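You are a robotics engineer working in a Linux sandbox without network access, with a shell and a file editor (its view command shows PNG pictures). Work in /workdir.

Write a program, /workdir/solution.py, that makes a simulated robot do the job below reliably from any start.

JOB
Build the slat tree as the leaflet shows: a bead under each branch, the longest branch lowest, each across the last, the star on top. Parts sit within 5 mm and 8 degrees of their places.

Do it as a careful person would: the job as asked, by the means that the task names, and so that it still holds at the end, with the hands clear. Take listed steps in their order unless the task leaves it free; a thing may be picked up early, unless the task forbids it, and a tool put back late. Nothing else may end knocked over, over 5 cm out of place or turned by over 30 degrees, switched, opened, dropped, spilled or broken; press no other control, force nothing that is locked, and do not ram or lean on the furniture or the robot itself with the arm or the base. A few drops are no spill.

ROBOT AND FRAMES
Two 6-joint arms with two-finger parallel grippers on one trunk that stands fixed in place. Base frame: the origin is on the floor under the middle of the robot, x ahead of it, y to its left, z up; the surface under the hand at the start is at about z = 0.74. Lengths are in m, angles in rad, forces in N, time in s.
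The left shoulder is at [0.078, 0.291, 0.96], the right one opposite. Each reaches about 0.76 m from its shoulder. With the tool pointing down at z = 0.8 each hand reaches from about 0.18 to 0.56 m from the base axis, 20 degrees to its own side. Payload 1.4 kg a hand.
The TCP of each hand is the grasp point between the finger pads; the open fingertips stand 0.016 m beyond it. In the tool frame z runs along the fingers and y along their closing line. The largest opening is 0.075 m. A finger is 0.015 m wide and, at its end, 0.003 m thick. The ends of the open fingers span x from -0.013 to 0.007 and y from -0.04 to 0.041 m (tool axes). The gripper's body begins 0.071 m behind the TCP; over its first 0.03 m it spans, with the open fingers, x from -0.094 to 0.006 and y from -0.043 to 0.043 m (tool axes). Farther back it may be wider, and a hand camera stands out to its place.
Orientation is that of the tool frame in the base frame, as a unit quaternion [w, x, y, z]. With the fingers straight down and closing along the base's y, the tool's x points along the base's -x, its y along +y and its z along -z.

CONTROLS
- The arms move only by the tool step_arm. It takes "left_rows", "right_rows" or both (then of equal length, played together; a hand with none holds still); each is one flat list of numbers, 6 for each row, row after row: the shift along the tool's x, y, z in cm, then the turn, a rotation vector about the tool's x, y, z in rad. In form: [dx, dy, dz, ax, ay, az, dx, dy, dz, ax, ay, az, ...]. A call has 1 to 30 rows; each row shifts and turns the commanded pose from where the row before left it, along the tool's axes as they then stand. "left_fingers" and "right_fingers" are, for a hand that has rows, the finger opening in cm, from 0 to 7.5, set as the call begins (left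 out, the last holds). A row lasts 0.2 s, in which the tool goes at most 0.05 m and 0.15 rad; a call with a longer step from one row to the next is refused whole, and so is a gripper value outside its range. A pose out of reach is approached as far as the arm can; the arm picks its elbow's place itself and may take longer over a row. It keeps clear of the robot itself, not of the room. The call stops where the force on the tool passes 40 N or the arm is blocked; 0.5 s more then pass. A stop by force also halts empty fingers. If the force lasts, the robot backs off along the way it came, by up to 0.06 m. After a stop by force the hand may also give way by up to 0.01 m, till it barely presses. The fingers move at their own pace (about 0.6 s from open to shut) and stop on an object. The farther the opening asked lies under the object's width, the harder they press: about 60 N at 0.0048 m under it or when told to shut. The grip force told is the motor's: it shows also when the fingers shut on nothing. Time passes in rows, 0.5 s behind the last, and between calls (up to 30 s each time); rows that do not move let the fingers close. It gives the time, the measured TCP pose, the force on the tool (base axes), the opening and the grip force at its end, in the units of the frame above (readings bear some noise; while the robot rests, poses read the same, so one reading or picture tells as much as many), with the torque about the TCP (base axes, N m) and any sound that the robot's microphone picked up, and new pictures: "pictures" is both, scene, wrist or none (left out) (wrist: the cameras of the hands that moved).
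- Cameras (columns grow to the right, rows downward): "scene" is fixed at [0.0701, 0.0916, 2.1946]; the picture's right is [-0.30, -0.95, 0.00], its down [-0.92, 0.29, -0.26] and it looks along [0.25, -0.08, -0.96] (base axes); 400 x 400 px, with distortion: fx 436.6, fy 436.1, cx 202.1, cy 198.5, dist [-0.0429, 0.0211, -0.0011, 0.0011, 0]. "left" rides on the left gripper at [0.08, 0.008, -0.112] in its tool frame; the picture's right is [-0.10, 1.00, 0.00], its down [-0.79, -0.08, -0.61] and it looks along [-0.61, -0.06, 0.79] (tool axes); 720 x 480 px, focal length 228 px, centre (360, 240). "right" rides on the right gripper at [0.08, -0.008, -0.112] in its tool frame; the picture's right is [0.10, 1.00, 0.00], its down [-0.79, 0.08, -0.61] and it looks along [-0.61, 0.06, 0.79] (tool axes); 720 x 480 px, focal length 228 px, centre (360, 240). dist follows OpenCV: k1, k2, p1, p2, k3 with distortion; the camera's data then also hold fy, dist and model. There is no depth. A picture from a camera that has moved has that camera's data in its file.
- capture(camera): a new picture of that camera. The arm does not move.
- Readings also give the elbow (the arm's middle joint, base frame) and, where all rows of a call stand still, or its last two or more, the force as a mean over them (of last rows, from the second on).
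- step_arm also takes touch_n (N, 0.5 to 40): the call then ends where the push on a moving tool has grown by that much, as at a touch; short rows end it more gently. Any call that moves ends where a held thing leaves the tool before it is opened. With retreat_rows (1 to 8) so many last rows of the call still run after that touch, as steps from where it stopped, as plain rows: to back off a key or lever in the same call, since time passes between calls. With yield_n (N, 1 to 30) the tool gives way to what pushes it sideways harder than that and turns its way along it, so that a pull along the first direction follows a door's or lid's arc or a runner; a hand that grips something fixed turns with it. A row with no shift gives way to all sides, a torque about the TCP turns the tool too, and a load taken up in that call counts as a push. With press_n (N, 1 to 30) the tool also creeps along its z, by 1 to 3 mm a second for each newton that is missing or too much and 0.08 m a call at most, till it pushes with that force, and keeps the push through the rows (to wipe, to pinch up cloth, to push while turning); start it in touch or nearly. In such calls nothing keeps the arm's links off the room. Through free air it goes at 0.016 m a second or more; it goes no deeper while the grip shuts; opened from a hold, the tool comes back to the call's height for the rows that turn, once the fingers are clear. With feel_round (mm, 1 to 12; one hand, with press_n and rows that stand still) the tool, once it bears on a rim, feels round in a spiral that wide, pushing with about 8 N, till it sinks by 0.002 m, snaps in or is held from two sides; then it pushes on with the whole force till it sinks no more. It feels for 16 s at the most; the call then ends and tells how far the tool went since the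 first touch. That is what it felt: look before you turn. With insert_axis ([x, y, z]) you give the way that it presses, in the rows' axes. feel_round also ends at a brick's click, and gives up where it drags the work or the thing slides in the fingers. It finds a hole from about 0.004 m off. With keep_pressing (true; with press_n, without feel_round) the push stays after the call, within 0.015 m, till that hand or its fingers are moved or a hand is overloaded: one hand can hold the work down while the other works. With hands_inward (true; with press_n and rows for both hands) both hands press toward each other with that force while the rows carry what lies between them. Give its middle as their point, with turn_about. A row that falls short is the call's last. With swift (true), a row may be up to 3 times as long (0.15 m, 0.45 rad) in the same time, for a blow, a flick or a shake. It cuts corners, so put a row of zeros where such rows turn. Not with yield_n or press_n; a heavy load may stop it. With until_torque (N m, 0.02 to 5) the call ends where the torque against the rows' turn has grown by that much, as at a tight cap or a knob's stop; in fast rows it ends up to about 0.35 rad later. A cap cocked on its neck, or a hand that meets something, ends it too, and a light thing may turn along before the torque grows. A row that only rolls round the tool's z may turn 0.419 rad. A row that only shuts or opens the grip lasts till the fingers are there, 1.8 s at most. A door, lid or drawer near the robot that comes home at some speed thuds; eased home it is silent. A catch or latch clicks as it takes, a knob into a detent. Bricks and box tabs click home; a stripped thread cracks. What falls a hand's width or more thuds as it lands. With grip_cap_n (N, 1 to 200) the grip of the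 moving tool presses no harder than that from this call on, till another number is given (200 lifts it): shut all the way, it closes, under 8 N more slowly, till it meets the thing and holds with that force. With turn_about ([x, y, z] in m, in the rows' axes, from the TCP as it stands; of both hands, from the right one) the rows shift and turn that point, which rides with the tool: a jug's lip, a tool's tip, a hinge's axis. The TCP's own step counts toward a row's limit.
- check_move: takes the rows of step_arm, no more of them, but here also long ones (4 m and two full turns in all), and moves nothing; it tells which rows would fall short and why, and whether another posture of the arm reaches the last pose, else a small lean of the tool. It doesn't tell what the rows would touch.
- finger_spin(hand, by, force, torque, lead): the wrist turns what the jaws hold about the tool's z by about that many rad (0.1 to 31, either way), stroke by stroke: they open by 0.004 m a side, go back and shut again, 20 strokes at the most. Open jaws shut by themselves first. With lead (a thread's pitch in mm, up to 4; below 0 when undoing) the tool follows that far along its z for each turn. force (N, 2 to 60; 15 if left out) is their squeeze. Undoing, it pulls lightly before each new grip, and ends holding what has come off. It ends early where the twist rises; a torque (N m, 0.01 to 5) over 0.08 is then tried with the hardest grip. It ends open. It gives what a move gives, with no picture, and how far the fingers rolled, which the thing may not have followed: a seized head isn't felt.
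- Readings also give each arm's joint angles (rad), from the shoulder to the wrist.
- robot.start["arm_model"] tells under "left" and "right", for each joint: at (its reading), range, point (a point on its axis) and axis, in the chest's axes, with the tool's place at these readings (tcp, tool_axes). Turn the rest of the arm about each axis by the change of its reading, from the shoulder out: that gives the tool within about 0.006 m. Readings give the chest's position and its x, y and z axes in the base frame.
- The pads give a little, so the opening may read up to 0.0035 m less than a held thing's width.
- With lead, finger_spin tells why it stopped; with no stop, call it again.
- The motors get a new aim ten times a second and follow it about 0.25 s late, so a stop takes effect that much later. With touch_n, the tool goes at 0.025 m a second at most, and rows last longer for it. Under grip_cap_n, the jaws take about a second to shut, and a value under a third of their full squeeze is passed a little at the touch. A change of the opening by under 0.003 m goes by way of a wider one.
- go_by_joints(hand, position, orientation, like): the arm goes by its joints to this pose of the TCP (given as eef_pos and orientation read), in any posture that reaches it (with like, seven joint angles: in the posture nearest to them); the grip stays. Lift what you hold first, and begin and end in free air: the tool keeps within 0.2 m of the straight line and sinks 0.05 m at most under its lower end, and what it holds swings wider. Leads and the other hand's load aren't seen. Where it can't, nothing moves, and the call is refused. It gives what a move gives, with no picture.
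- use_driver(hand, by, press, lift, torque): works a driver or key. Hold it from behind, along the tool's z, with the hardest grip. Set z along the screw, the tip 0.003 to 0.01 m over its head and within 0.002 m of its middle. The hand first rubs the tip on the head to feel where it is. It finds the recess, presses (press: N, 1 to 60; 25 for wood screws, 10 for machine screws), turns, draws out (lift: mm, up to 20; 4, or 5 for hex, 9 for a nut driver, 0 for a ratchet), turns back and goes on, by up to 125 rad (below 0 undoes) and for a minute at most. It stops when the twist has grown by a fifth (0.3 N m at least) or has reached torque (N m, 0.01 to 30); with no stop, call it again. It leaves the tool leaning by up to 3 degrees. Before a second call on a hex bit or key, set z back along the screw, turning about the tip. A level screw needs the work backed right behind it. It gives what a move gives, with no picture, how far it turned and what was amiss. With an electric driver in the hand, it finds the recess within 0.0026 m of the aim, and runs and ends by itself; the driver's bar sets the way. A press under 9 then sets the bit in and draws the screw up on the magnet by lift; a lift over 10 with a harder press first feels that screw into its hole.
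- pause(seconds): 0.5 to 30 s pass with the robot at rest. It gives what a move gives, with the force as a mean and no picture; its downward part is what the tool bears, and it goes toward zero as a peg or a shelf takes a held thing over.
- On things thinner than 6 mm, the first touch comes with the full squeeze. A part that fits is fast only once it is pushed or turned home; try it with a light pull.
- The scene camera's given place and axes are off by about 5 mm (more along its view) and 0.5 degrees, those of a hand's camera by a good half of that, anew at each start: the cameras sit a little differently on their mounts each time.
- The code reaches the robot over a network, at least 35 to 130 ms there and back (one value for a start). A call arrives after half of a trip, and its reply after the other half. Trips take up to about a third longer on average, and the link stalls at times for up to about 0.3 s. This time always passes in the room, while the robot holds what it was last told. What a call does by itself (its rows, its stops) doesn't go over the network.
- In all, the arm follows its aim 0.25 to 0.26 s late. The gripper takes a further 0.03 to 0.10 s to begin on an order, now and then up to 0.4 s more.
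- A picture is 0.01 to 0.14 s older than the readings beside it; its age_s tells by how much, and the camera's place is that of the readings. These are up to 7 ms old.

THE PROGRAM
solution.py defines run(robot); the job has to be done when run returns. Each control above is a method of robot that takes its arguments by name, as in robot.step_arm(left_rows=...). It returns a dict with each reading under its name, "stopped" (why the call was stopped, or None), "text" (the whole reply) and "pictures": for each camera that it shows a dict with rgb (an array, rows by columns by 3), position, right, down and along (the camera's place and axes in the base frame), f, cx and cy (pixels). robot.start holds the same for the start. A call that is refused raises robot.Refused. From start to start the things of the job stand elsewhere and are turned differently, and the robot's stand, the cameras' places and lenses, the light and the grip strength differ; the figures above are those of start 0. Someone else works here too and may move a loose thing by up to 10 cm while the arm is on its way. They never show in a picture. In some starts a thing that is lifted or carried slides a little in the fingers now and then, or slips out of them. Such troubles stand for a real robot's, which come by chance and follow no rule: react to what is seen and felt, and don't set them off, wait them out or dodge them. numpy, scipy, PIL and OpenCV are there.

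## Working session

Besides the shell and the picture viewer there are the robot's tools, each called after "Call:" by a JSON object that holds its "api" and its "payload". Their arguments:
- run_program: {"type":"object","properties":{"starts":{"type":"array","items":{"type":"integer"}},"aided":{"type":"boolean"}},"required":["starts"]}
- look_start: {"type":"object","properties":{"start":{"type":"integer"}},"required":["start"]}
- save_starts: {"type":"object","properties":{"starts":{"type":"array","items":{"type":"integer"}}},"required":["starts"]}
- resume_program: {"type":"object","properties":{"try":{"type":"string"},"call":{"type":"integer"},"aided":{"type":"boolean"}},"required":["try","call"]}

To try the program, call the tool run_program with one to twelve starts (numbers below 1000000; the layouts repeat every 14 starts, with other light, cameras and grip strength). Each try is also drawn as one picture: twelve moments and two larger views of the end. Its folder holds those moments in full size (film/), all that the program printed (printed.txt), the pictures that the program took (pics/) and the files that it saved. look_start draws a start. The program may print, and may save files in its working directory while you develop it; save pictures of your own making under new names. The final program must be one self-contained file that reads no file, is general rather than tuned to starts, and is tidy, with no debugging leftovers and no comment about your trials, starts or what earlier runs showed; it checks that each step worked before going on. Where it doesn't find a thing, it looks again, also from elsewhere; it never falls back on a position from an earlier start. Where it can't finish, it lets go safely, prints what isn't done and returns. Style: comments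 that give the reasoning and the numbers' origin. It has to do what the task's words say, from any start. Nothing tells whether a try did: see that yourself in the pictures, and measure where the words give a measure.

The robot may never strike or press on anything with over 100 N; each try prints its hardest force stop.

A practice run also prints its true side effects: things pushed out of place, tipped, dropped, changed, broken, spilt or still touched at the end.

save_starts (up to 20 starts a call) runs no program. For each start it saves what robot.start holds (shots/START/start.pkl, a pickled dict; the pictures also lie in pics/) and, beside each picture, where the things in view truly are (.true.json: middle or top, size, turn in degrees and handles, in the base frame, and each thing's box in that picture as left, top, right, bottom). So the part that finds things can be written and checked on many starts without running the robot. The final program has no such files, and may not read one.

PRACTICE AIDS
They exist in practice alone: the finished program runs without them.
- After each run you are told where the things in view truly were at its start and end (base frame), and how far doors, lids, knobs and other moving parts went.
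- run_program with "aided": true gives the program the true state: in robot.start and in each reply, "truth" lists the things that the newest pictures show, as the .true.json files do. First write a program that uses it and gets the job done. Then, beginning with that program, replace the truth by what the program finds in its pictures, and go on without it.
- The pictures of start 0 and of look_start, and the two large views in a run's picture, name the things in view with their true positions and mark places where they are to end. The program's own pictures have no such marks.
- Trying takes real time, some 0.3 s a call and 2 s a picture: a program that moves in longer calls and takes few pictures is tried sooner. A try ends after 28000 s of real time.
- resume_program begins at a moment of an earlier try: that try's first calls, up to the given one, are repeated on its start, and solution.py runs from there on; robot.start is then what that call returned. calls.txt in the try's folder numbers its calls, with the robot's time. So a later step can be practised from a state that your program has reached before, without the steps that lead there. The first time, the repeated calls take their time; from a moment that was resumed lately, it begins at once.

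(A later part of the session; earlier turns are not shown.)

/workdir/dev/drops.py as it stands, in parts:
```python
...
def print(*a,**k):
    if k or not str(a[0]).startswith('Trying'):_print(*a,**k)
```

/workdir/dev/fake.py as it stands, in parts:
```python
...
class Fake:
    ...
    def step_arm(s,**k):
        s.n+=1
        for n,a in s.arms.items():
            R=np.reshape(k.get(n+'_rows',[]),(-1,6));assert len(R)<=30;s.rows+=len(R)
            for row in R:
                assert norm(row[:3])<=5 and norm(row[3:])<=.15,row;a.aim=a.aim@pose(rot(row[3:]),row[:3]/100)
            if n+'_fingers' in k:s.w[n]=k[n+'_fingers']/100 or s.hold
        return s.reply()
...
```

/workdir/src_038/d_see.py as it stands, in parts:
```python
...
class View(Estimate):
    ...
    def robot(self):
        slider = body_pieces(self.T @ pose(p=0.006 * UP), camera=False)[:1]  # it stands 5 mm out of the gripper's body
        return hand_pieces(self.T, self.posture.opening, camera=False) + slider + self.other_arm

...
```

Call:
{"api": "run_program", "payload": {"starts": [77,78,79,80,81,82,83,84,85,86,87,88]}}

```text
start 77: the program ran to its end; ended at 1154 s after 595 calls; force stops 1, the hardest at 44 N; side effects: none; picture: runs/038_start77/film.png
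truly, at the start (base frame, m): log slice stand middle [0.355, 0.065, 0.758], turned 12.0 degrees; square tree trunk middle [0.445, -0.25, 0.749], turned -90.0 degrees; tree bead middle [0.691, -0.275, 0.748], turned -174.0 degrees; tree branch middle [0.397, 0.246, 0.75], turned 47.0 degrees; tree bead middle [0.301, -0.546, 0.748], turned 84.0 degrees; tree branch middle [0.555, 0.259, 0.75], turned 84.0 degrees; tree bead middle [0.405, -0.132, 0.748], turned 177.0 degrees; tree branch middle [0.536, 0.075, 0.746], turned -110.0 degrees; tree bead middle [0.597, -0.09, 0.748], turned 176.0 degrees; tree branch middle [0.497, 0.364, 0.75], turned -92.0 degrees; tree bead middle [0.269, -0.425, 0.748], turned 156.0 degrees; tree branch middle [0.493, 0.232, 0.75], turned -92.0 degrees; tree bead middle [0.266, -0.335, 0.748], turned 35.0 degrees; tree branch middle [0.369, 0.372, 0.75], turned -25.0 degrees; tree bead middle [0.322, -0.115, 0.748], turned 166.0 degrees; tree branch middle [0.75, 0.253, 0.746], turned 26.0 degrees
truly, at the end (base frame, m): log slice stand middle [0.355, 0.07, 0.758], turned 13.0 degrees; tree bead middle [0.355, 0.07, 0.867], turned -105.0 degrees; tree branch middle [0.355, 0.07, 0.798], turned -77.0 degrees; tree bead middle [0.355, 0.07, 0.895], turned -97.0 degrees; tree branch middle [0.355, 0.07, 0.826], turned 13.0 degrees; tree bead middle [0.355, 0.07, 0.839], turned 148.0 degrees; tree branch middle [0.355, 0.07, 0.853], turned -77.0 degrees; tree bead middle [0.355, 0.07, 0.812], turned -122.0 degrees; tree branch middle [0.355, 0.07, 0.881], turned -166.0 degrees; tree bead middle [0.355, 0.07, 0.951], turned -63.0 degrees; tree branch middle [0.355, 0.07, 0.909], turned -77.0 degrees; tree bead middle [0.355, 0.07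, 0.923], turned -40.0 degrees; tree branch middle [0.355, 0.07, 0.937], turned 14.0 degrees; tree bead middle [0.355, 0.07, 0.784], turned 64.0 degrees; tree branch middle [0.355, 0.07, 0.965], turned -77.0 degrees; tree top star middle [0.355, 0.07, 1.002], turned 103.0 degrees
Trying again: the left hand stopped in row 9 (left hand): the held thing left the tool; the commanded pose is now the measured one
Trying again: the right hand stopped in row 8 (right hand): the force on the tool passed its limit at 44 N (the readings are from after the stop); the commanded pose is now the measured one
The tree is built.

start 78: the program ran to its end; ended at 1262 s after 618 calls; force stops 0; side effects: none; picture: runs/038_start78/film.png
truly, at the start (base frame, m): log slice stand middle [0.461, -0.004, 0.758], turned -13.0 degrees; square tree trunk middle [0.495, -0.15, 0.749], turned -90.0 degrees; tree bead middle [0.346, -0.02, 0.748], turned 2.0 degrees; tree branch middle [0.669, 0.055, 0.746], turned 85.0 degrees; tree bead middle [0.502, -0.41, 0.748], turned -98.0 degrees; tree branch middle [0.607, 0.425, 0.75], turned -90.0 degrees; tree bead middle [0.35, -0.433, 0.748], turned 77.0 degrees; tree branch middle [0.345, 0.137, 0.746], turned -99.0 degrees; tree bead middle [0.738, -0.226, 0.748], turned 68.0 degrees; tree branch middle [0.581, 0.608, 0.746], turned -12.0 degrees; tree bead middle [0.482, -0.197, 0.752], turned 57.0 degrees; tree branch middle [0.601, 0.201, 0.746], turned -106.0 degrees; tree bead middle [0.313, -0.17, 0.748], turned 52.0 degrees; tree branch middle [0.318, 0.445, 0.746], turned -74.0 degrees; tree bead middle [0.599, -0.041, 0.748], turned -106.0 degrees; tree branch middle [0.498, 0.195, 0.746], turned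 72.0 degrees
truly, at the end (base frame, m): log slice stand middle [0.463, -0.003, 0.758], turned -13.0 degrees; tree bead middle [0.463, -0.003, 0.839], turned -57.0 degrees; tree branch middle [0.463, -0.003, 0.798], turned 76.0 degrees; tree bead middle [0.463, -0.003, 0.867], turned 26.0 degrees; tree branch middle [0.463, -0.003, 0.826], turned 166.0 degrees; tree bead middle [0.463, -0.003, 0.895], turned 76.0 degrees; tree branch middle [0.463, -0.003, 0.853], turned -104.0 degrees; tree bead middle [0.463, -0.003, 0.951], turned 146.0 degrees; tree branch middle [0.463, -0.003, 0.881], turned -12.0 degrees; tree bead middle [0.463, -0.003, 0.812], turned 75.0 degrees; tree branch middle [0.462, -0.003, 0.909], turned -104.0 degrees; tree bead middle [0.462, -0.003, 0.923], turned 98.0 degrees; tree branch middle [0.463, -0.003, 0.937], turned 167.0 degrees; tree bead middle [0.463, -0.003, 0.784], turned -139.0 degrees; tree branch middle [0.462, -0.003, 0.965], turned 77.0 degrees; tree top star middle [0.462, -0.003, 1.002], turned 76.0 degrees
Trying again: the right hand fell short of its way
The tree is built.

start 79: the program ran to its end; ended at 1211 s after 595 calls; force stops 0; side effects: none; picture: runs/038_start79/film.png
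truly, at the start (base frame, m): log slice stand middle [0.487, 0.0, 0.758], turned 91.0 degrees; square tree trunk middle [0.415, -0.2, 0.749], turned -90.0 degrees; tree bead middle [0.378, -0.463, 0.748], turned 25.0 degrees; tree branch middle [0.281, -0.039, 0.746], turned 85.0 degrees; tree bead middle [0.432, -0.116, 0.748], turned 148.0 degrees; tree branch middle [0.323, 0.339, 0.75], turned -92.0 degrees; tree bead middle [0.707, -0.339, 0.748], turned 6.0 degrees; tree branch middle [0.447, 0.392, 0.75], turned -90.0 degrees; tree bead middle [0.434, -0.469, 0.748], turned 55.0 degrees; tree branch middle [0.219, 0.532, 0.746], turned 78.0 degrees; tree bead middle [0.214, -0.332, 0.748], turned 113.0 degrees; tree branch middle [0.435, 0.527, 0.746], turned -4.0 degrees; tree bead middle [0.278, -0.488, 0.748], turned 80.0 degrees; tree branch middle [0.392, 0.116, 0.746], turned 131.0 degrees; tree bead middle [0.358, -0.001, 0.748], turned -126.0 degrees; tree branch middle [0.382, 0.385, 0.75], turned 155.0 degrees
truly, at the end (base frame, m): log slice stand middle [0.488, 0.001, 0.758], turned 93.0 degrees; tree bead middle [0.488, 0.001, 0.867], turned 143.0 degrees; tree branch middle [0.488, 0.001, 0.798], turned -177.0 degrees; tree bead middle [0.488, 0.001, 0.812], turned 158.0 degrees; tree branch middle [0.488, 0.001, 0.826], turned -87.0 degrees; tree bead middle [0.487, 0.0, 0.923], turned 38.0 degrees; tree branch middle [0.488, 0.001, 0.853], turned -177.0 degrees; tree bead middle [0.488, 0.001, 0.839], turned 61.0 degrees; tree branch middle [0.487, 0.001, 0.881], turned 93.0 degrees; tree bead middle [0.488, 0.001, 0.951], turned 10.0 degrees; tree branch middle [0.487, 0.001, 0.909], turned 4.0 degrees; tree bead middle [0.487,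 0.001, 0.895], turned -143.0 degrees; tree branch middle [0.487, 0.001, 0.937], turned 92.0 degrees; tree bead middle [0.488, 0.001, 0.784], turned -171.0 degrees; tree branch middle [0.487, 0.0, 0.965], turned -177.0 degrees; tree top star middle [0.487, 0.0, 1.002], turned -177.0 degrees
The tree is built.

start 80: the program ran to its end; ended at 1075 s after 574 calls; force stops 1, the hardest at 48 N; side effects: none; picture: runs/038_start80/film.png
truly, at the start (base frame, m): log slice stand middle [0.44, 0.027, 0.758], turned -2.0 degrees; square tree trunk middle [0.545, -0.2, 0.749], turned -90.0 degrees; tree bead middle [0.457, -0.083, 0.748], turned 96.0 degrees; tree branch middle [0.56, 0.4, 0.75], turned -89.0 degrees; tree bead middle [0.515, -0.089, 0.748], turned -15.0 degrees; tree branch middle [0.368, 0.356, 0.746], turned -86.0 degrees; tree bead middle [0.492, -0.291, 0.752], turned 19.0 degrees; tree branch middle [0.462, 0.385, 0.75], turned 51.0 degrees; tree bead middle [0.601, -0.327, 0.752], turned 179.0 degrees; tree branch middle [0.647, 0.465, 0.75], turned 171.0 degrees; tree bead middle [0.365, -0.271, 0.748], turned -164.0 degrees; tree branch middle [0.655, 0.127, 0.746], turned -61.0 degrees; tree bead middle [0.502, -0.398, 0.752], turned 167.0 degrees; tree branch middle [0.572, 0.167, 0.746], turned -2.0 degrees; tree bead middle [0.629, -0.278, 0.752], turned 101.0 degrees; tree branch middle [0.455, 0.144, 0.746], turned -177.0 degrees
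truly, at the end (base frame, m): log slice stand middle [0.441, 0.027, 0.758], turned 0.0 degrees; tree bead middle [0.441, 0.027, 0.784], turned 123.0 degrees; tree branch middle [0.441, 0.027, 0.798], turned 180.0 degrees; tree bead middle [0.441, 0.027, 0.812], turned -38.0 degrees; tree branch middle [0.441, 0.027, 0.826], turned 90.0 degrees; tree bead middle [0.441, 0.027, 0.895], turned 25.0 degrees; tree branch middle [0.441, 0.027, 0.853], turned 0.0 degrees; tree bead middle [0.441, 0.027, 0.839], turned -100.0 degrees; tree branch middle [0.441, 0.027, 0.881], turned 90.0 degrees; tree bead middle [0.442, 0.027, 0.951], turned -96.0 degrees; tree branch middle [0.441, 0.027, 0.909], turned 2.0 degrees; tree bead middle [0.441, 0.027, 0.923], turned -100.0 degrees; tree branch middle [0.441, 0.027, 0.937], turned -90.0 degrees; tree bead middle [0.442, 0.027, 0.867], turned 129.0 degrees; tree branch middle [0.442, 0.028, 0.965], turned -179.0 degrees; tree top star middle [0.442, 0.027, 1.002], turned 0.0 degrees
Trying again: the 114 mm branch did not go on
Trying again: the right hand stopped in row 9 (right hand): the force on the tool passed its limit at 48 N (the readings are from after the stop); the commanded pose is now the measured one
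The tree is built.

start 81: the program ran to its end; ended at 1286 s after 637 calls; force stops 0; side effects: none; picture: runs/038_start81/film.png
truly, at the start (base frame, m): log slice stand middle [0.386, -0.182, 0.758], turned 63.0 degrees; square tree trunk middle [0.395, -0.35, 0.749], turned -90.0 degrees; tree bead middle [0.264, -0.44, 0.752], turned 178.0 degrees; tree branch middle [0.296, -0.031, 0.746], turned -16.0 degrees; tree bead middle [0.324, -0.623, 0.748], turned -32.0 degrees; tree branch middle [0.507, 0.225, 0.75], turned -90.0 degrees; tree bead middle [0.554, -0.267, 0.748], turned 92.0 degrees; tree branch middle [0.283, 0.135, 0.75], turned -90.0 degrees; tree bead middle [0.245, -0.181, 0.748], turned -63.0 degrees; tree branch middle [0.617, 0.208, 0.746], turned -41.0 degrees; tree bead middle [0.218, -0.472, 0.748], turned 120.0 degrees; tree branch middle [0.532, -0.106, 0.746], turned 7.0 degrees; tree bead middle [0.253, -0.253, 0.748], turned 135.0 degrees; tree branch middle [0.335, 0.25, 0.75], turned 18.0 degrees; tree bead middle [0.512, -0.54, 0.752], turned -163.0 degrees; tree branch middle [0.212, 0.255, 0.746], turned 104.0 degrees
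truly, at the end (base frame, m): log slice stand middle [0.389, -0.178, 0.758], turned 60.0 degrees; tree bead middle [0.389, -0.178, 0.923], turned 173.0 degrees; tree branch middle [0.389, -0.178, 0.798], turned 60.0 degrees; tree bead middle [0.388, -0.178, 0.867], turned -59.0 degrees; tree branch middle [0.389, -0.178, 0.826], turned -30.0 degrees; tree bead middle [0.389, -0.178, 0.812], turned 144.0 degrees; tree branch middle [0.389, -0.178, 0.853], turned -120.0 degrees; tree branch middle [0.388, -0.178, 0.881], turned -30.0 degrees; tree bead middle [0.389, -0.178, 0.951], turned 136.0 degrees; tree branch middle [0.388, -0.178, 0.909], turned 60.0 degrees; tree bead middle [0.389, -0.178, 0.895], turned 31.0 degrees; tree branch middle [0.389, -0.178, 0.937], turned 150.0 degrees; tree bead middle [0.389, -0.178, 0.839], turned -52.0 degrees; tree branch middle [0.389, -0.178, 0.965], turned 61.0 degrees; tree top star middle [0.389, -0.179, 1.002], turned 60.0 degrees; tree bead tray middle [0.395, -0.445, 0.747], turned -90.0 degrees
Trying again: the 114 mm branch did not go on
The tree is built.

start 82: the program ran to its end; ended at 1186 s after 604 calls; force stops 0; side effects: none; picture: runs/038_start82/film.png
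truly, at the start (base frame, m): log slice stand middle [0.548, 0.033, 0.758], turned -61.0 degrees; square tree trunk middle [0.517, -0.315, 0.749], turned -83.0 degrees; tree bead middle [0.605, -0.376, 0.752], turned 1.0 degrees; tree branch middle [0.495, 0.285, 0.75], turned -90.0 degrees; tree bead middle [0.478, -0.178, 0.748], turned -127.0 degrees; tree branch middle [0.607, 0.325, 0.75], turned -90.0 degrees; tree bead middle [0.391, -0.392, 0.752], turned 174.0 degrees; tree branch middle [0.375, 0.268, 0.75], turned -94.0 degrees; tree bead middle [0.387, -0.103, 0.748], turned 92.0 degrees; tree branch middle [0.388, 0.118, 0.746], turned 157.0 degrees; tree bead middle [0.496, -0.09, 0.748], turned -27.0 degrees; tree branch middle [0.432, 0.008, 0.746], turned -86.0 degrees; tree bead middle [0.387, -0.18, 0.748], turned 28.0 degrees; tree branch middle [0.379, 0.486, 0.746], turned 144.0 degrees; tree bead middle [0.669, -0.101, 0.748], turned 13.0 degrees; tree branch middle [0.551, 0.22, 0.75], turned 169.0 degrees
truly, at the end (base frame, m): log slice stand middle [0.549, 0.036, 0.758], turned -61.0 degrees; tree bead middle [0.549, 0.036, 0.867], turned 41.0 degrees; tree branch middle [0.549, 0.036, 0.798], turned -61.0 degrees; tree bead middle [0.549, 0.036, 0.895], turned -100.0 degrees; tree branch middle [0.549, 0.036, 0.826], turned 29.0 degrees; tree bead middle [0.55, 0.036, 0.951], turned -166.0 degrees; tree branch middle [0.549, 0.036, 0.853], turned -61.0 degrees; tree bead middle [0.549, 0.036, 0.812], turned 80.0 degrees; tree branch middle [0.549, 0.036, 0.881], turned -151.0 degrees; tree bead middle [0.55, 0.036, 0.784], turned -54.0 degrees; tree branch middle [0.549, 0.036, 0.909], turned -61.0 degrees; tree bead middle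 [0.549, 0.036, 0.839], turned 58.0 degrees; tree branch middle [0.55, 0.035, 0.937], turned -151.0 degrees; tree bead middle [0.549, 0.036, 0.923], turned 26.0 degrees; tree branch middle [0.55, 0.036, 0.965], turned 119.0 degrees; tree top star middle [0.55, 0.036, 1.002], turned 119.0 degrees
Trying again: the bead did not go on
Trying again: the bead did not go on
Trying again: the 70 mm branch is no longer where it was
The tree is built.

start 83: the program ran to its end; ended at 1135 s after 563 calls; force stops 0; side effects: none; picture: runs/038_start83/film.png
truly, at the start (base frame, m): log slice stand middle [0.464, 0.013, 0.758], turned -90.0 degrees; square tree trunk middle [0.445, -0.15, 0.749], turned -90.0 degrees; tree bead middle [0.557, -0.352, 0.752], turned 67.0 degrees; tree branch middle [0.405, 0.418, 0.75], turned 96.0 degrees; tree bead middle [0.333, 0.003, 0.748], turned 17.0 degrees; tree branch middle [0.551, 0.442, 0.75], turned -90.0 degrees; tree bead middle [0.282, 0.013, 0.748], turned -101.0 degrees; tree branch middle [0.328, 0.35, 0.75], turned -90.0 degrees; tree bead middle [0.619, 0.022, 0.748], turned -50.0 degrees; tree branch middle [0.359, 0.12, 0.746], turned -2.0 degrees; tree bead middle [0.397, -0.347, 0.752], turned 44.0 degrees; tree branch middle [0.607, 0.104, 0.746], turned 160.0 degrees; tree bead middle [0.397, -0.435, 0.748], turned -127.0 degrees; tree branch middle [0.391, 0.559, 0.746], turned -154.0 degrees; tree bead middle [0.541, -0.247, 0.752], turned 125.0 degrees; tree branch middle [0.741, 0.381, 0.746], turned 21.0 degrees
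truly, at the end (base frame, m): log slice stand middle [0.471, 0.013, 0.758], turned -79.0 degrees; tree bead middle [0.471, 0.014, 0.923], turned 152.0 degrees; tree branch middle [0.471, 0.014, 0.798], turned -79.0 degrees; tree bead middle [0.47, 0.014, 0.839], turned 66.0 degrees; tree branch middle [0.47, 0.014, 0.826], turned -169.0 degrees; tree bead middle [0.47, 0.013, 0.895], turned -33.0 degrees; tree branch middle [0.47, 0.014, 0.853], turned 101.0 degrees; tree bead middle [0.471, 0.013, 0.784], turned -81.0 degrees; tree branch middle [0.47, 0.014, 0.881], turned 11.0 degrees; tree bead middle [0.47, 0.014, 0.951], turned 41.0 degrees; tree branch middle [0.47, 0.014, 0.909], turned 101.0 degrees; tree bead middle [0.471, 0.013, 0.867], turned -118.0 degrees; tree branch middle [0.47, 0.014, 0.937], turned -169.0 degrees; tree bead middle [0.47, 0.014, 0.812], turned -168.0 degrees; tree branch middle [0.47, 0.014, 0.965], turned -79.0 degrees; tree top star middle [0.47, 0.014, 1.002], turned 101.0 degrees
Trying again: the bead is no longer where it was
The tree is built.

start 84: the program ran to its end; ended at 1152 s after 576 calls; force stops 0; side effects: none; picture: runs/038_start84/film.png
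truly, at the start (base frame, m): log slice stand middle [0.518, 0.029, 0.758], turned -176.0 degrees; square tree trunk middle [0.435, -0.256, 0.749], turned -87.0 degrees; tree bead middle [0.292, -0.122, 0.748], turned 94.0 degrees; tree branch middle [0.377, 0.33, 0.75], turned -86.0 degrees; tree bead middle [0.311, 0.038, 0.748], turned 173.0 degrees; tree branch middle [0.519, 0.144, 0.746], turned 177.0 degrees; tree bead middle [0.333, -0.324, 0.752], turned -24.0 degrees; tree branch middle [0.269, 0.272, 0.75], turned -86.0 degrees; tree bead middle [0.348, -0.029, 0.748], turned -113.0 degrees; tree branch middle [0.671, 0.334, 0.746], turned -55.0 degrees; tree bead middle [0.355, -0.147, 0.748], turned -111.0 degrees; tree branch middle [0.251, 0.049, 0.746], turned -113.0 degrees; tree bead middle [0.35, -0.382, 0.752], turned 177.0 degrees; tree branch middle [0.301, 0.394, 0.75], turned 43.0 degrees; tree bead middle [0.55, -0.412, 0.752], turned -91.0 degrees; tree branch middle [0.329, 0.487, 0.746], turned -63.0 degrees
truly, at the end (base frame, m): log slice stand middle [0.528, 0.027, 0.758], turned -157.0 degrees; tree bead middle [0.527, 0.027, 0.895], turned 177.0 degrees; tree branch middle [0.528, 0.027, 0.798], turned -156.0 degrees; tree bead middle [0.528, 0.026, 0.867], turned -114.0 degrees; tree branch middle [0.528, 0.027, 0.826], turned 114.0 degrees; tree bead middle [0.527, 0.027, 0.951], turned -43.0 degrees; tree branch middle [0.527, 0.027, 0.853], turned -157.0 degrees; tree bead middle [0.528, 0.026, 0.784], turned 47.0 degrees; tree branch middle [0.527, 0.027, 0.881], turned -67.0 degrees; tree bead middle [0.527, 0.027, 0.812], turned -67.0 degrees; tree branch middle [0.527, 0.027, 0.909], turned 24.0 degrees; tree bead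 middle [0.527, 0.026, 0.923], turned 169.0 degrees; tree branch middle [0.527, 0.027, 0.937], turned -67.0 degrees; tree bead middle [0.527, 0.026, 0.839], turned -11.0 degrees; tree branch middle [0.527, 0.027, 0.965], turned -156.0 degrees; tree top star middle [0.528, 0.027, 1.002], turned 23.0 degrees
The tree is built.

start 85: the program ran to its end; ended at 1497 s after 715 calls; force stops 0; side effects: none; picture: runs/038_start85/film.png
truly, at the start (base frame, m): log slice stand middle [0.4, 0.018, 0.758], turned -128.0 degrees; square tree trunk middle [0.463, -0.141, 0.749], turned -90.0 degrees; tree bead middle [0.274, -0.287, 0.748], turned -49.0 degrees; tree branch middle [0.433, 0.183, 0.746], turned -179.0 degrees; tree bead middle [0.329, -0.307, 0.752], turned -122.0 degrees; tree branch middle [0.708, 0.383, 0.746], turned -63.0 degrees; tree bead middle [0.545, -0.319, 0.752], turned -92.0 degrees; tree branch middle [0.333, 0.335, 0.75], turned -90.0 degrees; tree bead middle [0.264, -0.034, 0.748], turned -53.0 degrees; tree branch middle [0.542, 0.351, 0.75], turned -80.0 degrees; tree bead middle [0.559, -0.194, 0.752], turned -110.0 degrees; tree branch middle [0.598, 0.17, 0.746], turned 71.0 degrees; tree bead middle [0.383, -0.187, 0.752], turned 39.0 degrees; tree branch middle [0.456, 0.31, 0.75], turned 123.0 degrees; tree bead middle [0.408, -0.267, 0.752], turned 58.0 degrees; tree branch middle [0.558, 0.057, 0.746], turned -56.0 degrees
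truly, at the end (base frame, m): log slice stand middle [0.406, 0.025, 0.758], turned -128.0 degrees; tree bead middle [0.406, 0.025, 0.923], turned 32.0 degrees; tree branch middle [0.406, 0.025, 0.798], turned 142.0 degrees; tree bead middle [0.406, 0.025, 0.951], turned 146.0 degrees; tree branch middle [0.406, 0.025, 0.826], turned 52.0 degrees; tree bead middle [0.406, 0.025, 0.839], turned 3.0 degrees; tree branch middle [0.406, 0.025, 0.853], turned 142.0 degrees; tree bead middle [0.406, 0.025, 0.784], turned -64.0 degrees; tree branch middle [0.406, 0.025, 0.881], turned 52.0 degrees; tree bead middle [0.406, 0.025, 0.812], turned -24.0 degrees; tree branch middle [0.406, 0.025, 0.909], turned -38.0 degrees; tree bead middle [0.407, 0.025, 0.867], turned 96.0 degrees; tree branch middle [0.406, 0.025, 0.937], turned -128.0 degrees; tree bead middle [0.407, 0.024, 0.895], turned 53.0 degrees; tree branch middle [0.407, 0.025, 0.965], turned -38.0 degrees; tree top star middle [0.406, 0.025, 1.002], turned -38.0 degrees
Trying again: no hand gets at the 158 mm branch
The tree is built.

start 86: the program ran to its end; ended at 1455 s after 691 calls; force stops 0; side effects: none; picture: runs/038_start86/film.png
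truly, at the start (base frame, m): log slice stand middle [0.432, -0.081, 0.758], turned -90.0 degrees; square tree trunk middle [0.345, -0.3, 0.749], turned -90.0 degrees; tree bead middle [0.241, -0.133, 0.748], turned -87.0 degrees; tree branch middle [0.274, 0.243, 0.75], turned 105.0 degrees; tree bead middle [0.339, -0.486, 0.752], turned 179.0 degrees; tree branch middle [0.457, 0.275, 0.75], turned -90.0 degrees; tree bead middle [0.191, -0.148, 0.748], turned 115.0 degrees; tree branch middle [0.176, 0.201, 0.746], turned -91.0 degrees; tree bead middle [0.304, -0.621, 0.748], turned 56.0 degrees; tree branch middle [0.401, 0.295, 0.75], turned -90.0 degrees; tree bead middle [0.158, -0.482, 0.748], turned 158.0 degrees; tree branch middle [0.428, 0.15, 0.75], turned 5.0 degrees; tree bead middle [0.227, -0.218, 0.748], turned 61.0 degrees; tree branch middle [0.223, 0.414, 0.746], turned -145.0 degrees; tree bead middle [0.299, -0.367, 0.752], turned -1.0 degrees; tree branch middle [0.262, 0.019, 0.746], turned -134.0 degrees
truly, at the end (base frame, m): log slice stand middle [0.433, -0.081, 0.758], turned -89.0 degrees; tree bead middle [0.433, -0.081, 0.784], turned -171.0 degrees; tree branch middle [0.433, -0.081, 0.798], turned 1.0 degrees; tree bead middle [0.433, -0.081, 0.812], turned 146.0 degrees; tree branch middle [0.433, -0.081, 0.826], turned -89.0 degrees; tree bead middle [0.434, -0.081, 0.923], turned 9.0 degrees; tree branch middle [0.433, -0.081, 0.853], turned 1.0 degrees; tree bead middle [0.433, -0.081, 0.839], turned -171.0 degrees; tree branch middle [0.433, -0.081, 0.881], turned -89.0 degrees; tree bead middle [0.434, -0.081, 0.951], turned 109.0 degrees; tree branch middle [0.433, -0.081, 0.909], turned 1.0 degrees; tree bead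 middle [0.433, -0.081, 0.895], turned 18.0 degrees; tree branch middle [0.433, -0.081, 0.937], turned 91.0 degrees; tree bead middle [0.433, -0.08, 0.867], turned 132.0 degrees; tree branch middle [0.433, -0.081, 0.965], turned 1.0 degrees; tree top star middle [0.434, -0.08, 1.002], turned 1.0 degrees
The tree is built.

start 87: the program ran to its end; ended at 1068 s after 539 calls; force stops 0; side effects: none; picture: runs/038_start87/film.png
truly, at the start (base frame, m): log slice stand middle [0.396, 0.017, 0.758], turned 97.0 degrees; square tree trunk middle [0.493, -0.316, 0.749], turned -86.0 degrees; tree bead middle [0.511, 0.019, 0.748], turned -87.0 degrees; tree branch middle [0.433, 0.302, 0.75], turned -85.0 degrees; tree bead middle [0.553, -0.189, 0.748], turned 58.0 degrees; tree branch middle [0.541, 0.351, 0.75], turned -85.0 degrees; tree bead middle [0.332, -0.149, 0.748], turned -31.0 degrees; tree branch middle [0.281, 0.035, 0.746], turned -85.0 degrees; tree bead middle [0.306, -0.092, 0.748], turned 21.0 degrees; tree branch middle [0.483, 0.366, 0.75], turned -85.0 degrees; tree bead middle [0.551, -0.112, 0.748], turned 139.0 degrees; tree branch middle [0.543, 0.226, 0.75], turned -152.0 degrees; tree bead middle [0.429, -0.099, 0.748], turned 151.0 degrees; tree branch middle [0.351, 0.4, 0.75], turned -158.0 degrees; tree bead middle [0.264, -0.286, 0.748], turned 47.0 degrees; tree branch middle [0.758, 0.25, 0.746], turned 5.0 degrees
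truly, at the end (base frame, m): log slice stand middle [0.403, 0.02, 0.758], turned 98.0 degrees; tree bead middle [0.403, 0.019, 0.784], turned -38.0 degrees; tree branch middle [0.403, 0.02, 0.798], turned -82.0 degrees; tree bead middle [0.403, 0.02, 0.839], turned 76.0 degrees; tree branch middle [0.403, 0.02, 0.826], turned -172.0 degrees; tree bead middle [0.402, 0.02, 0.867], turned -21.0 degrees; tree branch middle [0.403, 0.02, 0.853], turned -82.0 degrees; tree bead middle [0.403, 0.019, 0.923], turned -36.0 degrees; tree branch middle [0.402, 0.02, 0.881], turned -172.0 degrees; tree bead middle [0.403, 0.02, 0.812], turned 180.0 degrees; tree branch middle [0.402, 0.02, 0.909], turned 98.0 degrees; tree bead middle [0.403, 0.02, 0.895], turned 104.0 degrees; tree branch middle [0.402, 0.02, 0.937], turned -172.0 degrees; tree bead middle [0.403, 0.02, 0.951], turned 105.0 degrees; tree branch middle [0.402, 0.02, 0.965], turned -82.0 degrees; tree top star middle [0.403, 0.02, 1.002], turned 98.0 degrees
The tree is built.

start 88: the program ran to its end; ended at 1143 s after 574 calls; force stops 0; side effects: none; picture: runs/038_start88/film.png
truly, at the start (base frame, m): log slice stand middle [0.44, -0.012, 0.758], turned 144.0 degrees; square tree trunk middle [0.408, -0.308, 0.749], turned -90.0 degrees; tree bead middle [0.476, -0.142, 0.748], turned -21.0 degrees; tree branch middle [0.653, 0.283, 0.746], turned 100.0 degrees; tree bead middle [0.252, -0.593, 0.748], turned -157.0 degrees; tree branch middle [0.507, 0.275, 0.75], turned -90.0 degrees; tree bead middle [0.286, -0.153, 0.748], turned -156.0 degrees; tree branch middle [0.291, 0.254, 0.75], turned -84.0 degrees; tree bead middle [0.568, -0.042, 0.748], turned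 45.0 degrees; tree branch middle [0.412, 0.296, 0.75], turned -73.0 degrees; tree bead middle [0.225, -0.236, 0.748], turned -56.0 degrees; tree branch middle [0.451, 0.163, 0.75], turned -90.0 degrees; tree bead middle [0.454, -0.392, 0.752], turned 0.0 degrees; tree branch middle [0.385, 0.166, 0.75], turned 76.0 degrees; tree bead middle [0.285, -0.048, 0.748], turned -168.0 degrees; tree branch middle [0.357, 0.43, 0.746], turned -51.0 degrees
truly, at the end (base frame, m): log slice stand middle [0.447, -0.005, 0.758], turned 143.0 degrees; tree bead middle [0.447, -0.005, 0.812], turned -74.0 degrees; tree branch middle [0.447, -0.005, 0.798], turned 143.0 degrees; tree bead middle [0.447, -0.005, 0.923], turned -7.0 degrees; tree branch middle [0.447, -0.005, 0.826], turned 53.0 degrees; tree bead middle [0.447, -0.006, 0.895], turned 141.0 degrees; tree branch middle [0.447, -0.005, 0.853], turned -37.0 degrees; tree bead middle [0.447, -0.005, 0.784], turned 115.0 degrees; tree branch middle [0.447, -0.005, 0.881], turned 53.0 degrees; tree bead middle [0.446, -0.005, 0.951], turned 61.0 degrees; tree branch middle [0.447, -0.005, 0.909], turned -37.0 degrees; tree bead middle [0.447, -0.005, 0.839], turned -3.0 degrees; tree branch middle [0.447, -0.005, 0.937], turned 53.0 degrees; tree bead middle [0.447, -0.005, 0.867], turned -110.0 degrees; tree branch middle [0.446, -0.005, 0.965], turned -37.0 degrees; tree top star middle [0.446, -0.005, 1.002], turned 143.0 degrees
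The tree is built.
```

View /workdir/runs/038_start77/film.png

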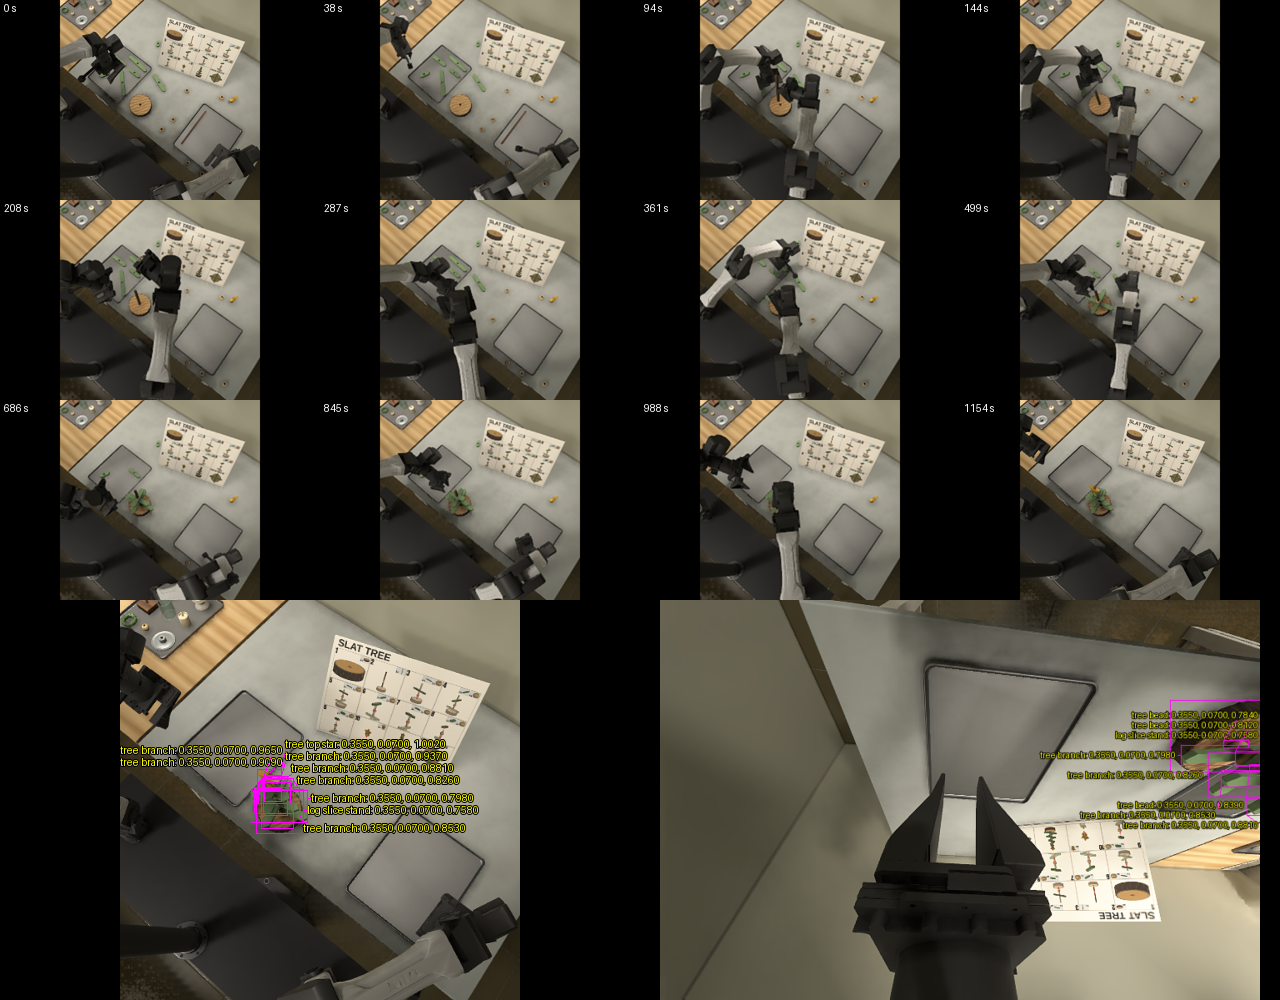

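```bash
cd /workdir; ls runs/038_start77; ls runs/038_start77/pics | wc -l; head -5 runs/038_start77/calls.txt | cut -c1-300; for s in 77 80 78; do echo == $s; grep -n -i "stop\|left the" runs/038_start$s/calls.txt | cut -c1-300; done
```

```text
calls.txt
film
film.png
pics
printed.txt
solution.py
682
1 0.8 s go_by_joints
2 1.6 s go_by_joints
3 4.4 s step_arm
4 5.2 s step_arm
5 7.2 s step_arm
== 77
== 80
== 78
```

```bash
cd /workdir; for s in 77 80 78; do echo == $s; grep -n "go_by" runs/038_start$s/calls.txt | cut -c1-100|tr '\n' ';'; echo; done; ls runs/038_start77/pics | sed -n 1,12p; cat runs/038_start77/pics/$(ls runs/038_start77/pics | grep json | sed -n 40p); cat dev/dbg.py dev/rec.py
```

```text
== 77
1:1 0.8 s go_by_joints;2:2 1.6 s go_by_joints;172:172 365.6 s go_by_joints;406:406 789.5 s go_by_joints;
== 80
1:1 0.8 s go_by_joints;2:2 1.5 s go_by_joints;471:471 886.0 s go_by_joints;
== 78
1:1 0.8 s go_by_joints;2:2 1.6 s go_by_joints;57:57 139.4 s go_by_joints;58:58 145.8 s go_by_joints;
000_left.json
000_left.png
000_right.json
000_right.png
000_scene.json
000_scene.png
004_left.json
004_left.png
004_right.json
004_right.png
007_left.json
007_left.png
{"position": [0.3969, -0.0586, 0.8549], "right": [-0.9587, -0.2565, -0.1224], "down": [-0.0129, -0.3911, 0.9202], "along": [-0.284, 0.8838, 0.3717], "f": 227.7, "cx": 360.0, "cy": 240.0, "age_s": 0.025}
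# ---- dev only: logging
MAX_MISHAPS=18
import time as _t
np.set_printoptions(precision=2,suppress=True,linewidth=190)
_LF=open('log.txt','w');_N=[0];_T0=_t.process_time()
def LOG(*a):
    a=[round(float(x),4) if isinstance(x,(float,np.floating)) else x for x in a]
    print(f'[{len(REC.log)-1} {_t.process_time()-_T0:.0f}s]',*a,file=_LF,flush=True)
_KN={'tree bead':'bead','tree branch':'branch','log slice stand':'stand','square tree trunk':'trunk','tree top star':'star'}
def SHOW(tag,views,parts,marks):
    out=[]
    for p in parts:
        a,n=agreement(marks,p);s=f'{p.shape.kind} {a:.2f}/{n}'
        c=[q for q in REC.last.get('truth',[]) if _KN.get(q['name'])==p.shape.kind]
        if c:
            q=min(c,key=lambda q:norm(q['centre']-p.T[:3,3]));s+=f" d{((p.T[:3,3]-q['centre'])*1e3).round(1)} tilt {math.acos(min(1,abs(p.T[2,2])))/DEG:.1f}/{q['tilt']} yaw {yaw_of(p.T)/DEG:.1f}/{q['yaw']:.0f} z{q['centre'][2]}"
        out.append(s)
    LOG(tag,' | '.join(out));ims=[]
    for v in views[:2]:
        m=v.maps;g=m[...,0];im=np.dstack([g*np.exp(-m[...,2]),g,g*np.exp(m[...,1])]).clip(0,255).astype(np.uint8)
        if not parts:ims.append(im[::-1,::-1]);continue
        o=np.int32(np.clip(v.project(parts[-1].T[:3,3])-[130,170],0,[460,220]));im=cv2.resize(im[o[1]:o[1]+260,o[0]:o[0]+260],None,fx=2,fy=2,interpolation=cv2.INTER_CUBIC)
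        for p in parts:
            for so,T in p.pieces():
                P=apply(T,so.corners)
                if v.ahead(P)[:,2].min()>.01: cv2.polylines(im,[np.int32(((hull_of(v.project(P))-o+.5)*2-.5)*8)],True,(255,0,255),1,cv2.LINE_AA,3)
        for k in marks:
            if k.view is v:
                for u in k.pixels: cv2.circle(im,tuple(int(x) for x in (u-o+.5)*2),0,(255,255,0),-1)
        ims.append(im[::-1,::-1])
    cv2.imwrite(f'show_{len(REC.log)-1:04d}_{tag}.jpg',np.hstack(ims),[1,85])

# ---- dev only: record replies
import pickle as _pk, time as _tm
class _Rec:
    def __init__(s,robot):
        s.r=robot;s.start=robot.start;s.Refused=robot.Refused;s.log=[('start',{},s.slim(robot.start))];s.last=robot.start
    def slim(s,r):
        r=dict(r);r['pictures']={k:{a:b for a,b in p.items() if a!='rgb'} for k,p in (r.get('pictures') or {}).items()};return r
    def __getattr__(s,n):
        def f(**k):
            try: r=getattr(s.r,n)(**k)
            except s.Refused as e:
                s.log.append((n,k,str(e)));raise
            s.log.append((n,k,s.slim(r)));s.last=r;return r
        return f
_run=run
def run(robot):
    global REC
    REC=_Rec(robot)
    try:_run(REC)
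    finally:_pk.dump(REC.log,open('log.pkl','wb'))
```

```bash
cd /workdir; cp solution.py final_038.py; sed -n 395,412p runs/038_start77/calls.txt; ls runs/038_start77/pics | grep png | grep "^39\|^40\|^41" | tr '\n' ' '; echo; sed -n 460,477p runs/038_start80/calls.txt;  ls runs/038_start80/pics | grep png | grep "^46\|^47" | tr '\n' ' '; echo;  sed -n 48,64p runs/038_start78/calls.txt;  ls runs/038_start78/pics | grep png | grep "^05\|^06" | tr '\n' ' '; cat mm.py
```

```text
395 767.4 s step_arm
396 769.5 s step_arm
397 770.3 s step_arm
398 772.1 s step_arm
399 774.5 s step_arm
400 775.3 s step_arm
401 777.7 s step_arm
402 782.5 s step_arm
403 785.1 s step_arm
404 785.9 s step_arm
405 788.7 s step_arm
406 789.5 s go_by_joints
407 790.9 s step_arm
408 793.3 s step_arm
409 795.6 s step_arm
410 797.2 s step_arm
411 798.0 s step_arm
412 800.4 s step_arm
394_right.png 401_left.png 401_right.png 403_left.png 403_right.png 405_left.png 405_right.png 407_left.png 407_right.png 410_left.png 410_right.png 412_left.png 412_right.png 414_left.png 414_right.png 418_left.png 418_right.png 
460 867.7 s step_arm
461 868.4 s step_arm
462 870.6 s step_arm
463 871.4 s step_arm
464 873.1 s step_arm
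465 875.5 s step_arm
466 876.2 s step_arm
467 878.4 s step_arm
468 882.0 s step_arm
469 882.8 s step_arm
470 885.3 s step_arm
471 886.0 s go_by_joints
472 887.4 s step_arm
473 889.7 s step_arm
474 892.0 s step_arm
475 893.6 s step_arm
476 894.3 s step_arm
477 896.6 s step_arm
464_right.png 470_left.png 470_right.png 472_left.png 472_right.png 474_left.png 474_right.png 476_left.png 476_right.png 479_left.png 479_right.png 
48 116.0 s step_arm
49 121.4 s step_arm
50 123.2 s step_arm
51 124.0 s step_arm
52 124.9 s step_arm
53 126.7 s step_arm
54 129.1 s step_arm
55 129.9 s step_arm
56 138.5 s step_arm
57 139.4 s go_by_joints
58 145.8 s go_by_joints
59 148.9 s step_arm
60 151.1 s step_arm
61 154.3 s step_arm
62 156.3 s step_arm
63 157.2 s step_arm
64 159.6 s step_arm
050_right.png 055_left.png 055_right.png 058_left.png 058_right.png 060_left.png 060_right.png 066_left.png 066_right.png 067_left.png 067_right.png import sys,cv2,numpy as np
# usage: mm.py out cols scale crop(x0,y0,x1,y1|-) files...   (rotates wrist pictures by 180)
out,cols,sc,crop=sys.argv[1],int(sys.argv[2]),float(sys.argv[3]),sys.argv[4]
ims=[]
for f in sys.argv[5:]:
    im=cv2.imread(f)
    if im.shape[1]==720: im=im[::-1,::-1]
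    if crop!='-':
        x0,y0,x1,y1=map(int,crop.split(','));im=im[y0:y1,x0:x1]
    im=cv2.resize(im,None,fx=sc,fy=sc,interpolation=cv2.INTER_CUBIC if sc>1 else cv2.INTER_AREA)
    cv2.putText(im,f.split('/')[-1],(3,12),0,0.45,(0,255,255),1)
    ims.append(im)
H=max(i.shape[0] for i in ims);W=max(i.shape[1] for i in ims)
ims=[cv2.copyMakeBorder(i,0,H-i.shape[0],0,W-i.shape[1],0) for i in ims]
while len(ims)%cols: ims.append(ims[0]*0)
cv2.imwrite(out,np.vstack([np.hstack(ims[i:i+cols]) for i in range(0,len(ims),cols)]))
```

```bash
cd /workdir; cat > solution.py <<'EOF'
def run(robot):
    s=robot.start
    print(s.get('stopped'))
    for k in s:
        if k.startswith(('left','right')) and 'elbow' not in k: print(k,s[k])
    robot.step_arm(left_rows=[0]*6,right_rows=[0]*6,pictures='both')
EOF
cp solution.py dev/peek.py; R=runs/038_start77/pics; python3 mm.py /tmp/a.png 3 0.6 - $R/394_right.png $R/401_left.png $R/401_right.png $R/403_left.png $R/403_right.png $R/405_left.png; ls $R | grep png | grep "^38\|^39" | tr '\n' ' '; sed -n 380,394p runs/038_start77/calls.txt
```

```text
382_left.png 382_right.png 386_right.png 394_right.png 380 741.6 s step_arm
381 744.0 s step_arm
382 744.8 s step_arm
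383 747.3 s step_arm
384 748.9 s step_arm
385 752.5 s step_arm
386 754.5 s step_arm
387 755.3 s step_arm
388 757.0 s step_arm
389 757.8 s step_arm
390 760.6 s step_arm
391 761.4 s step_arm
392 763.6 s step_arm
393 764.4 s step_arm
394 766.6 s step_arm
```

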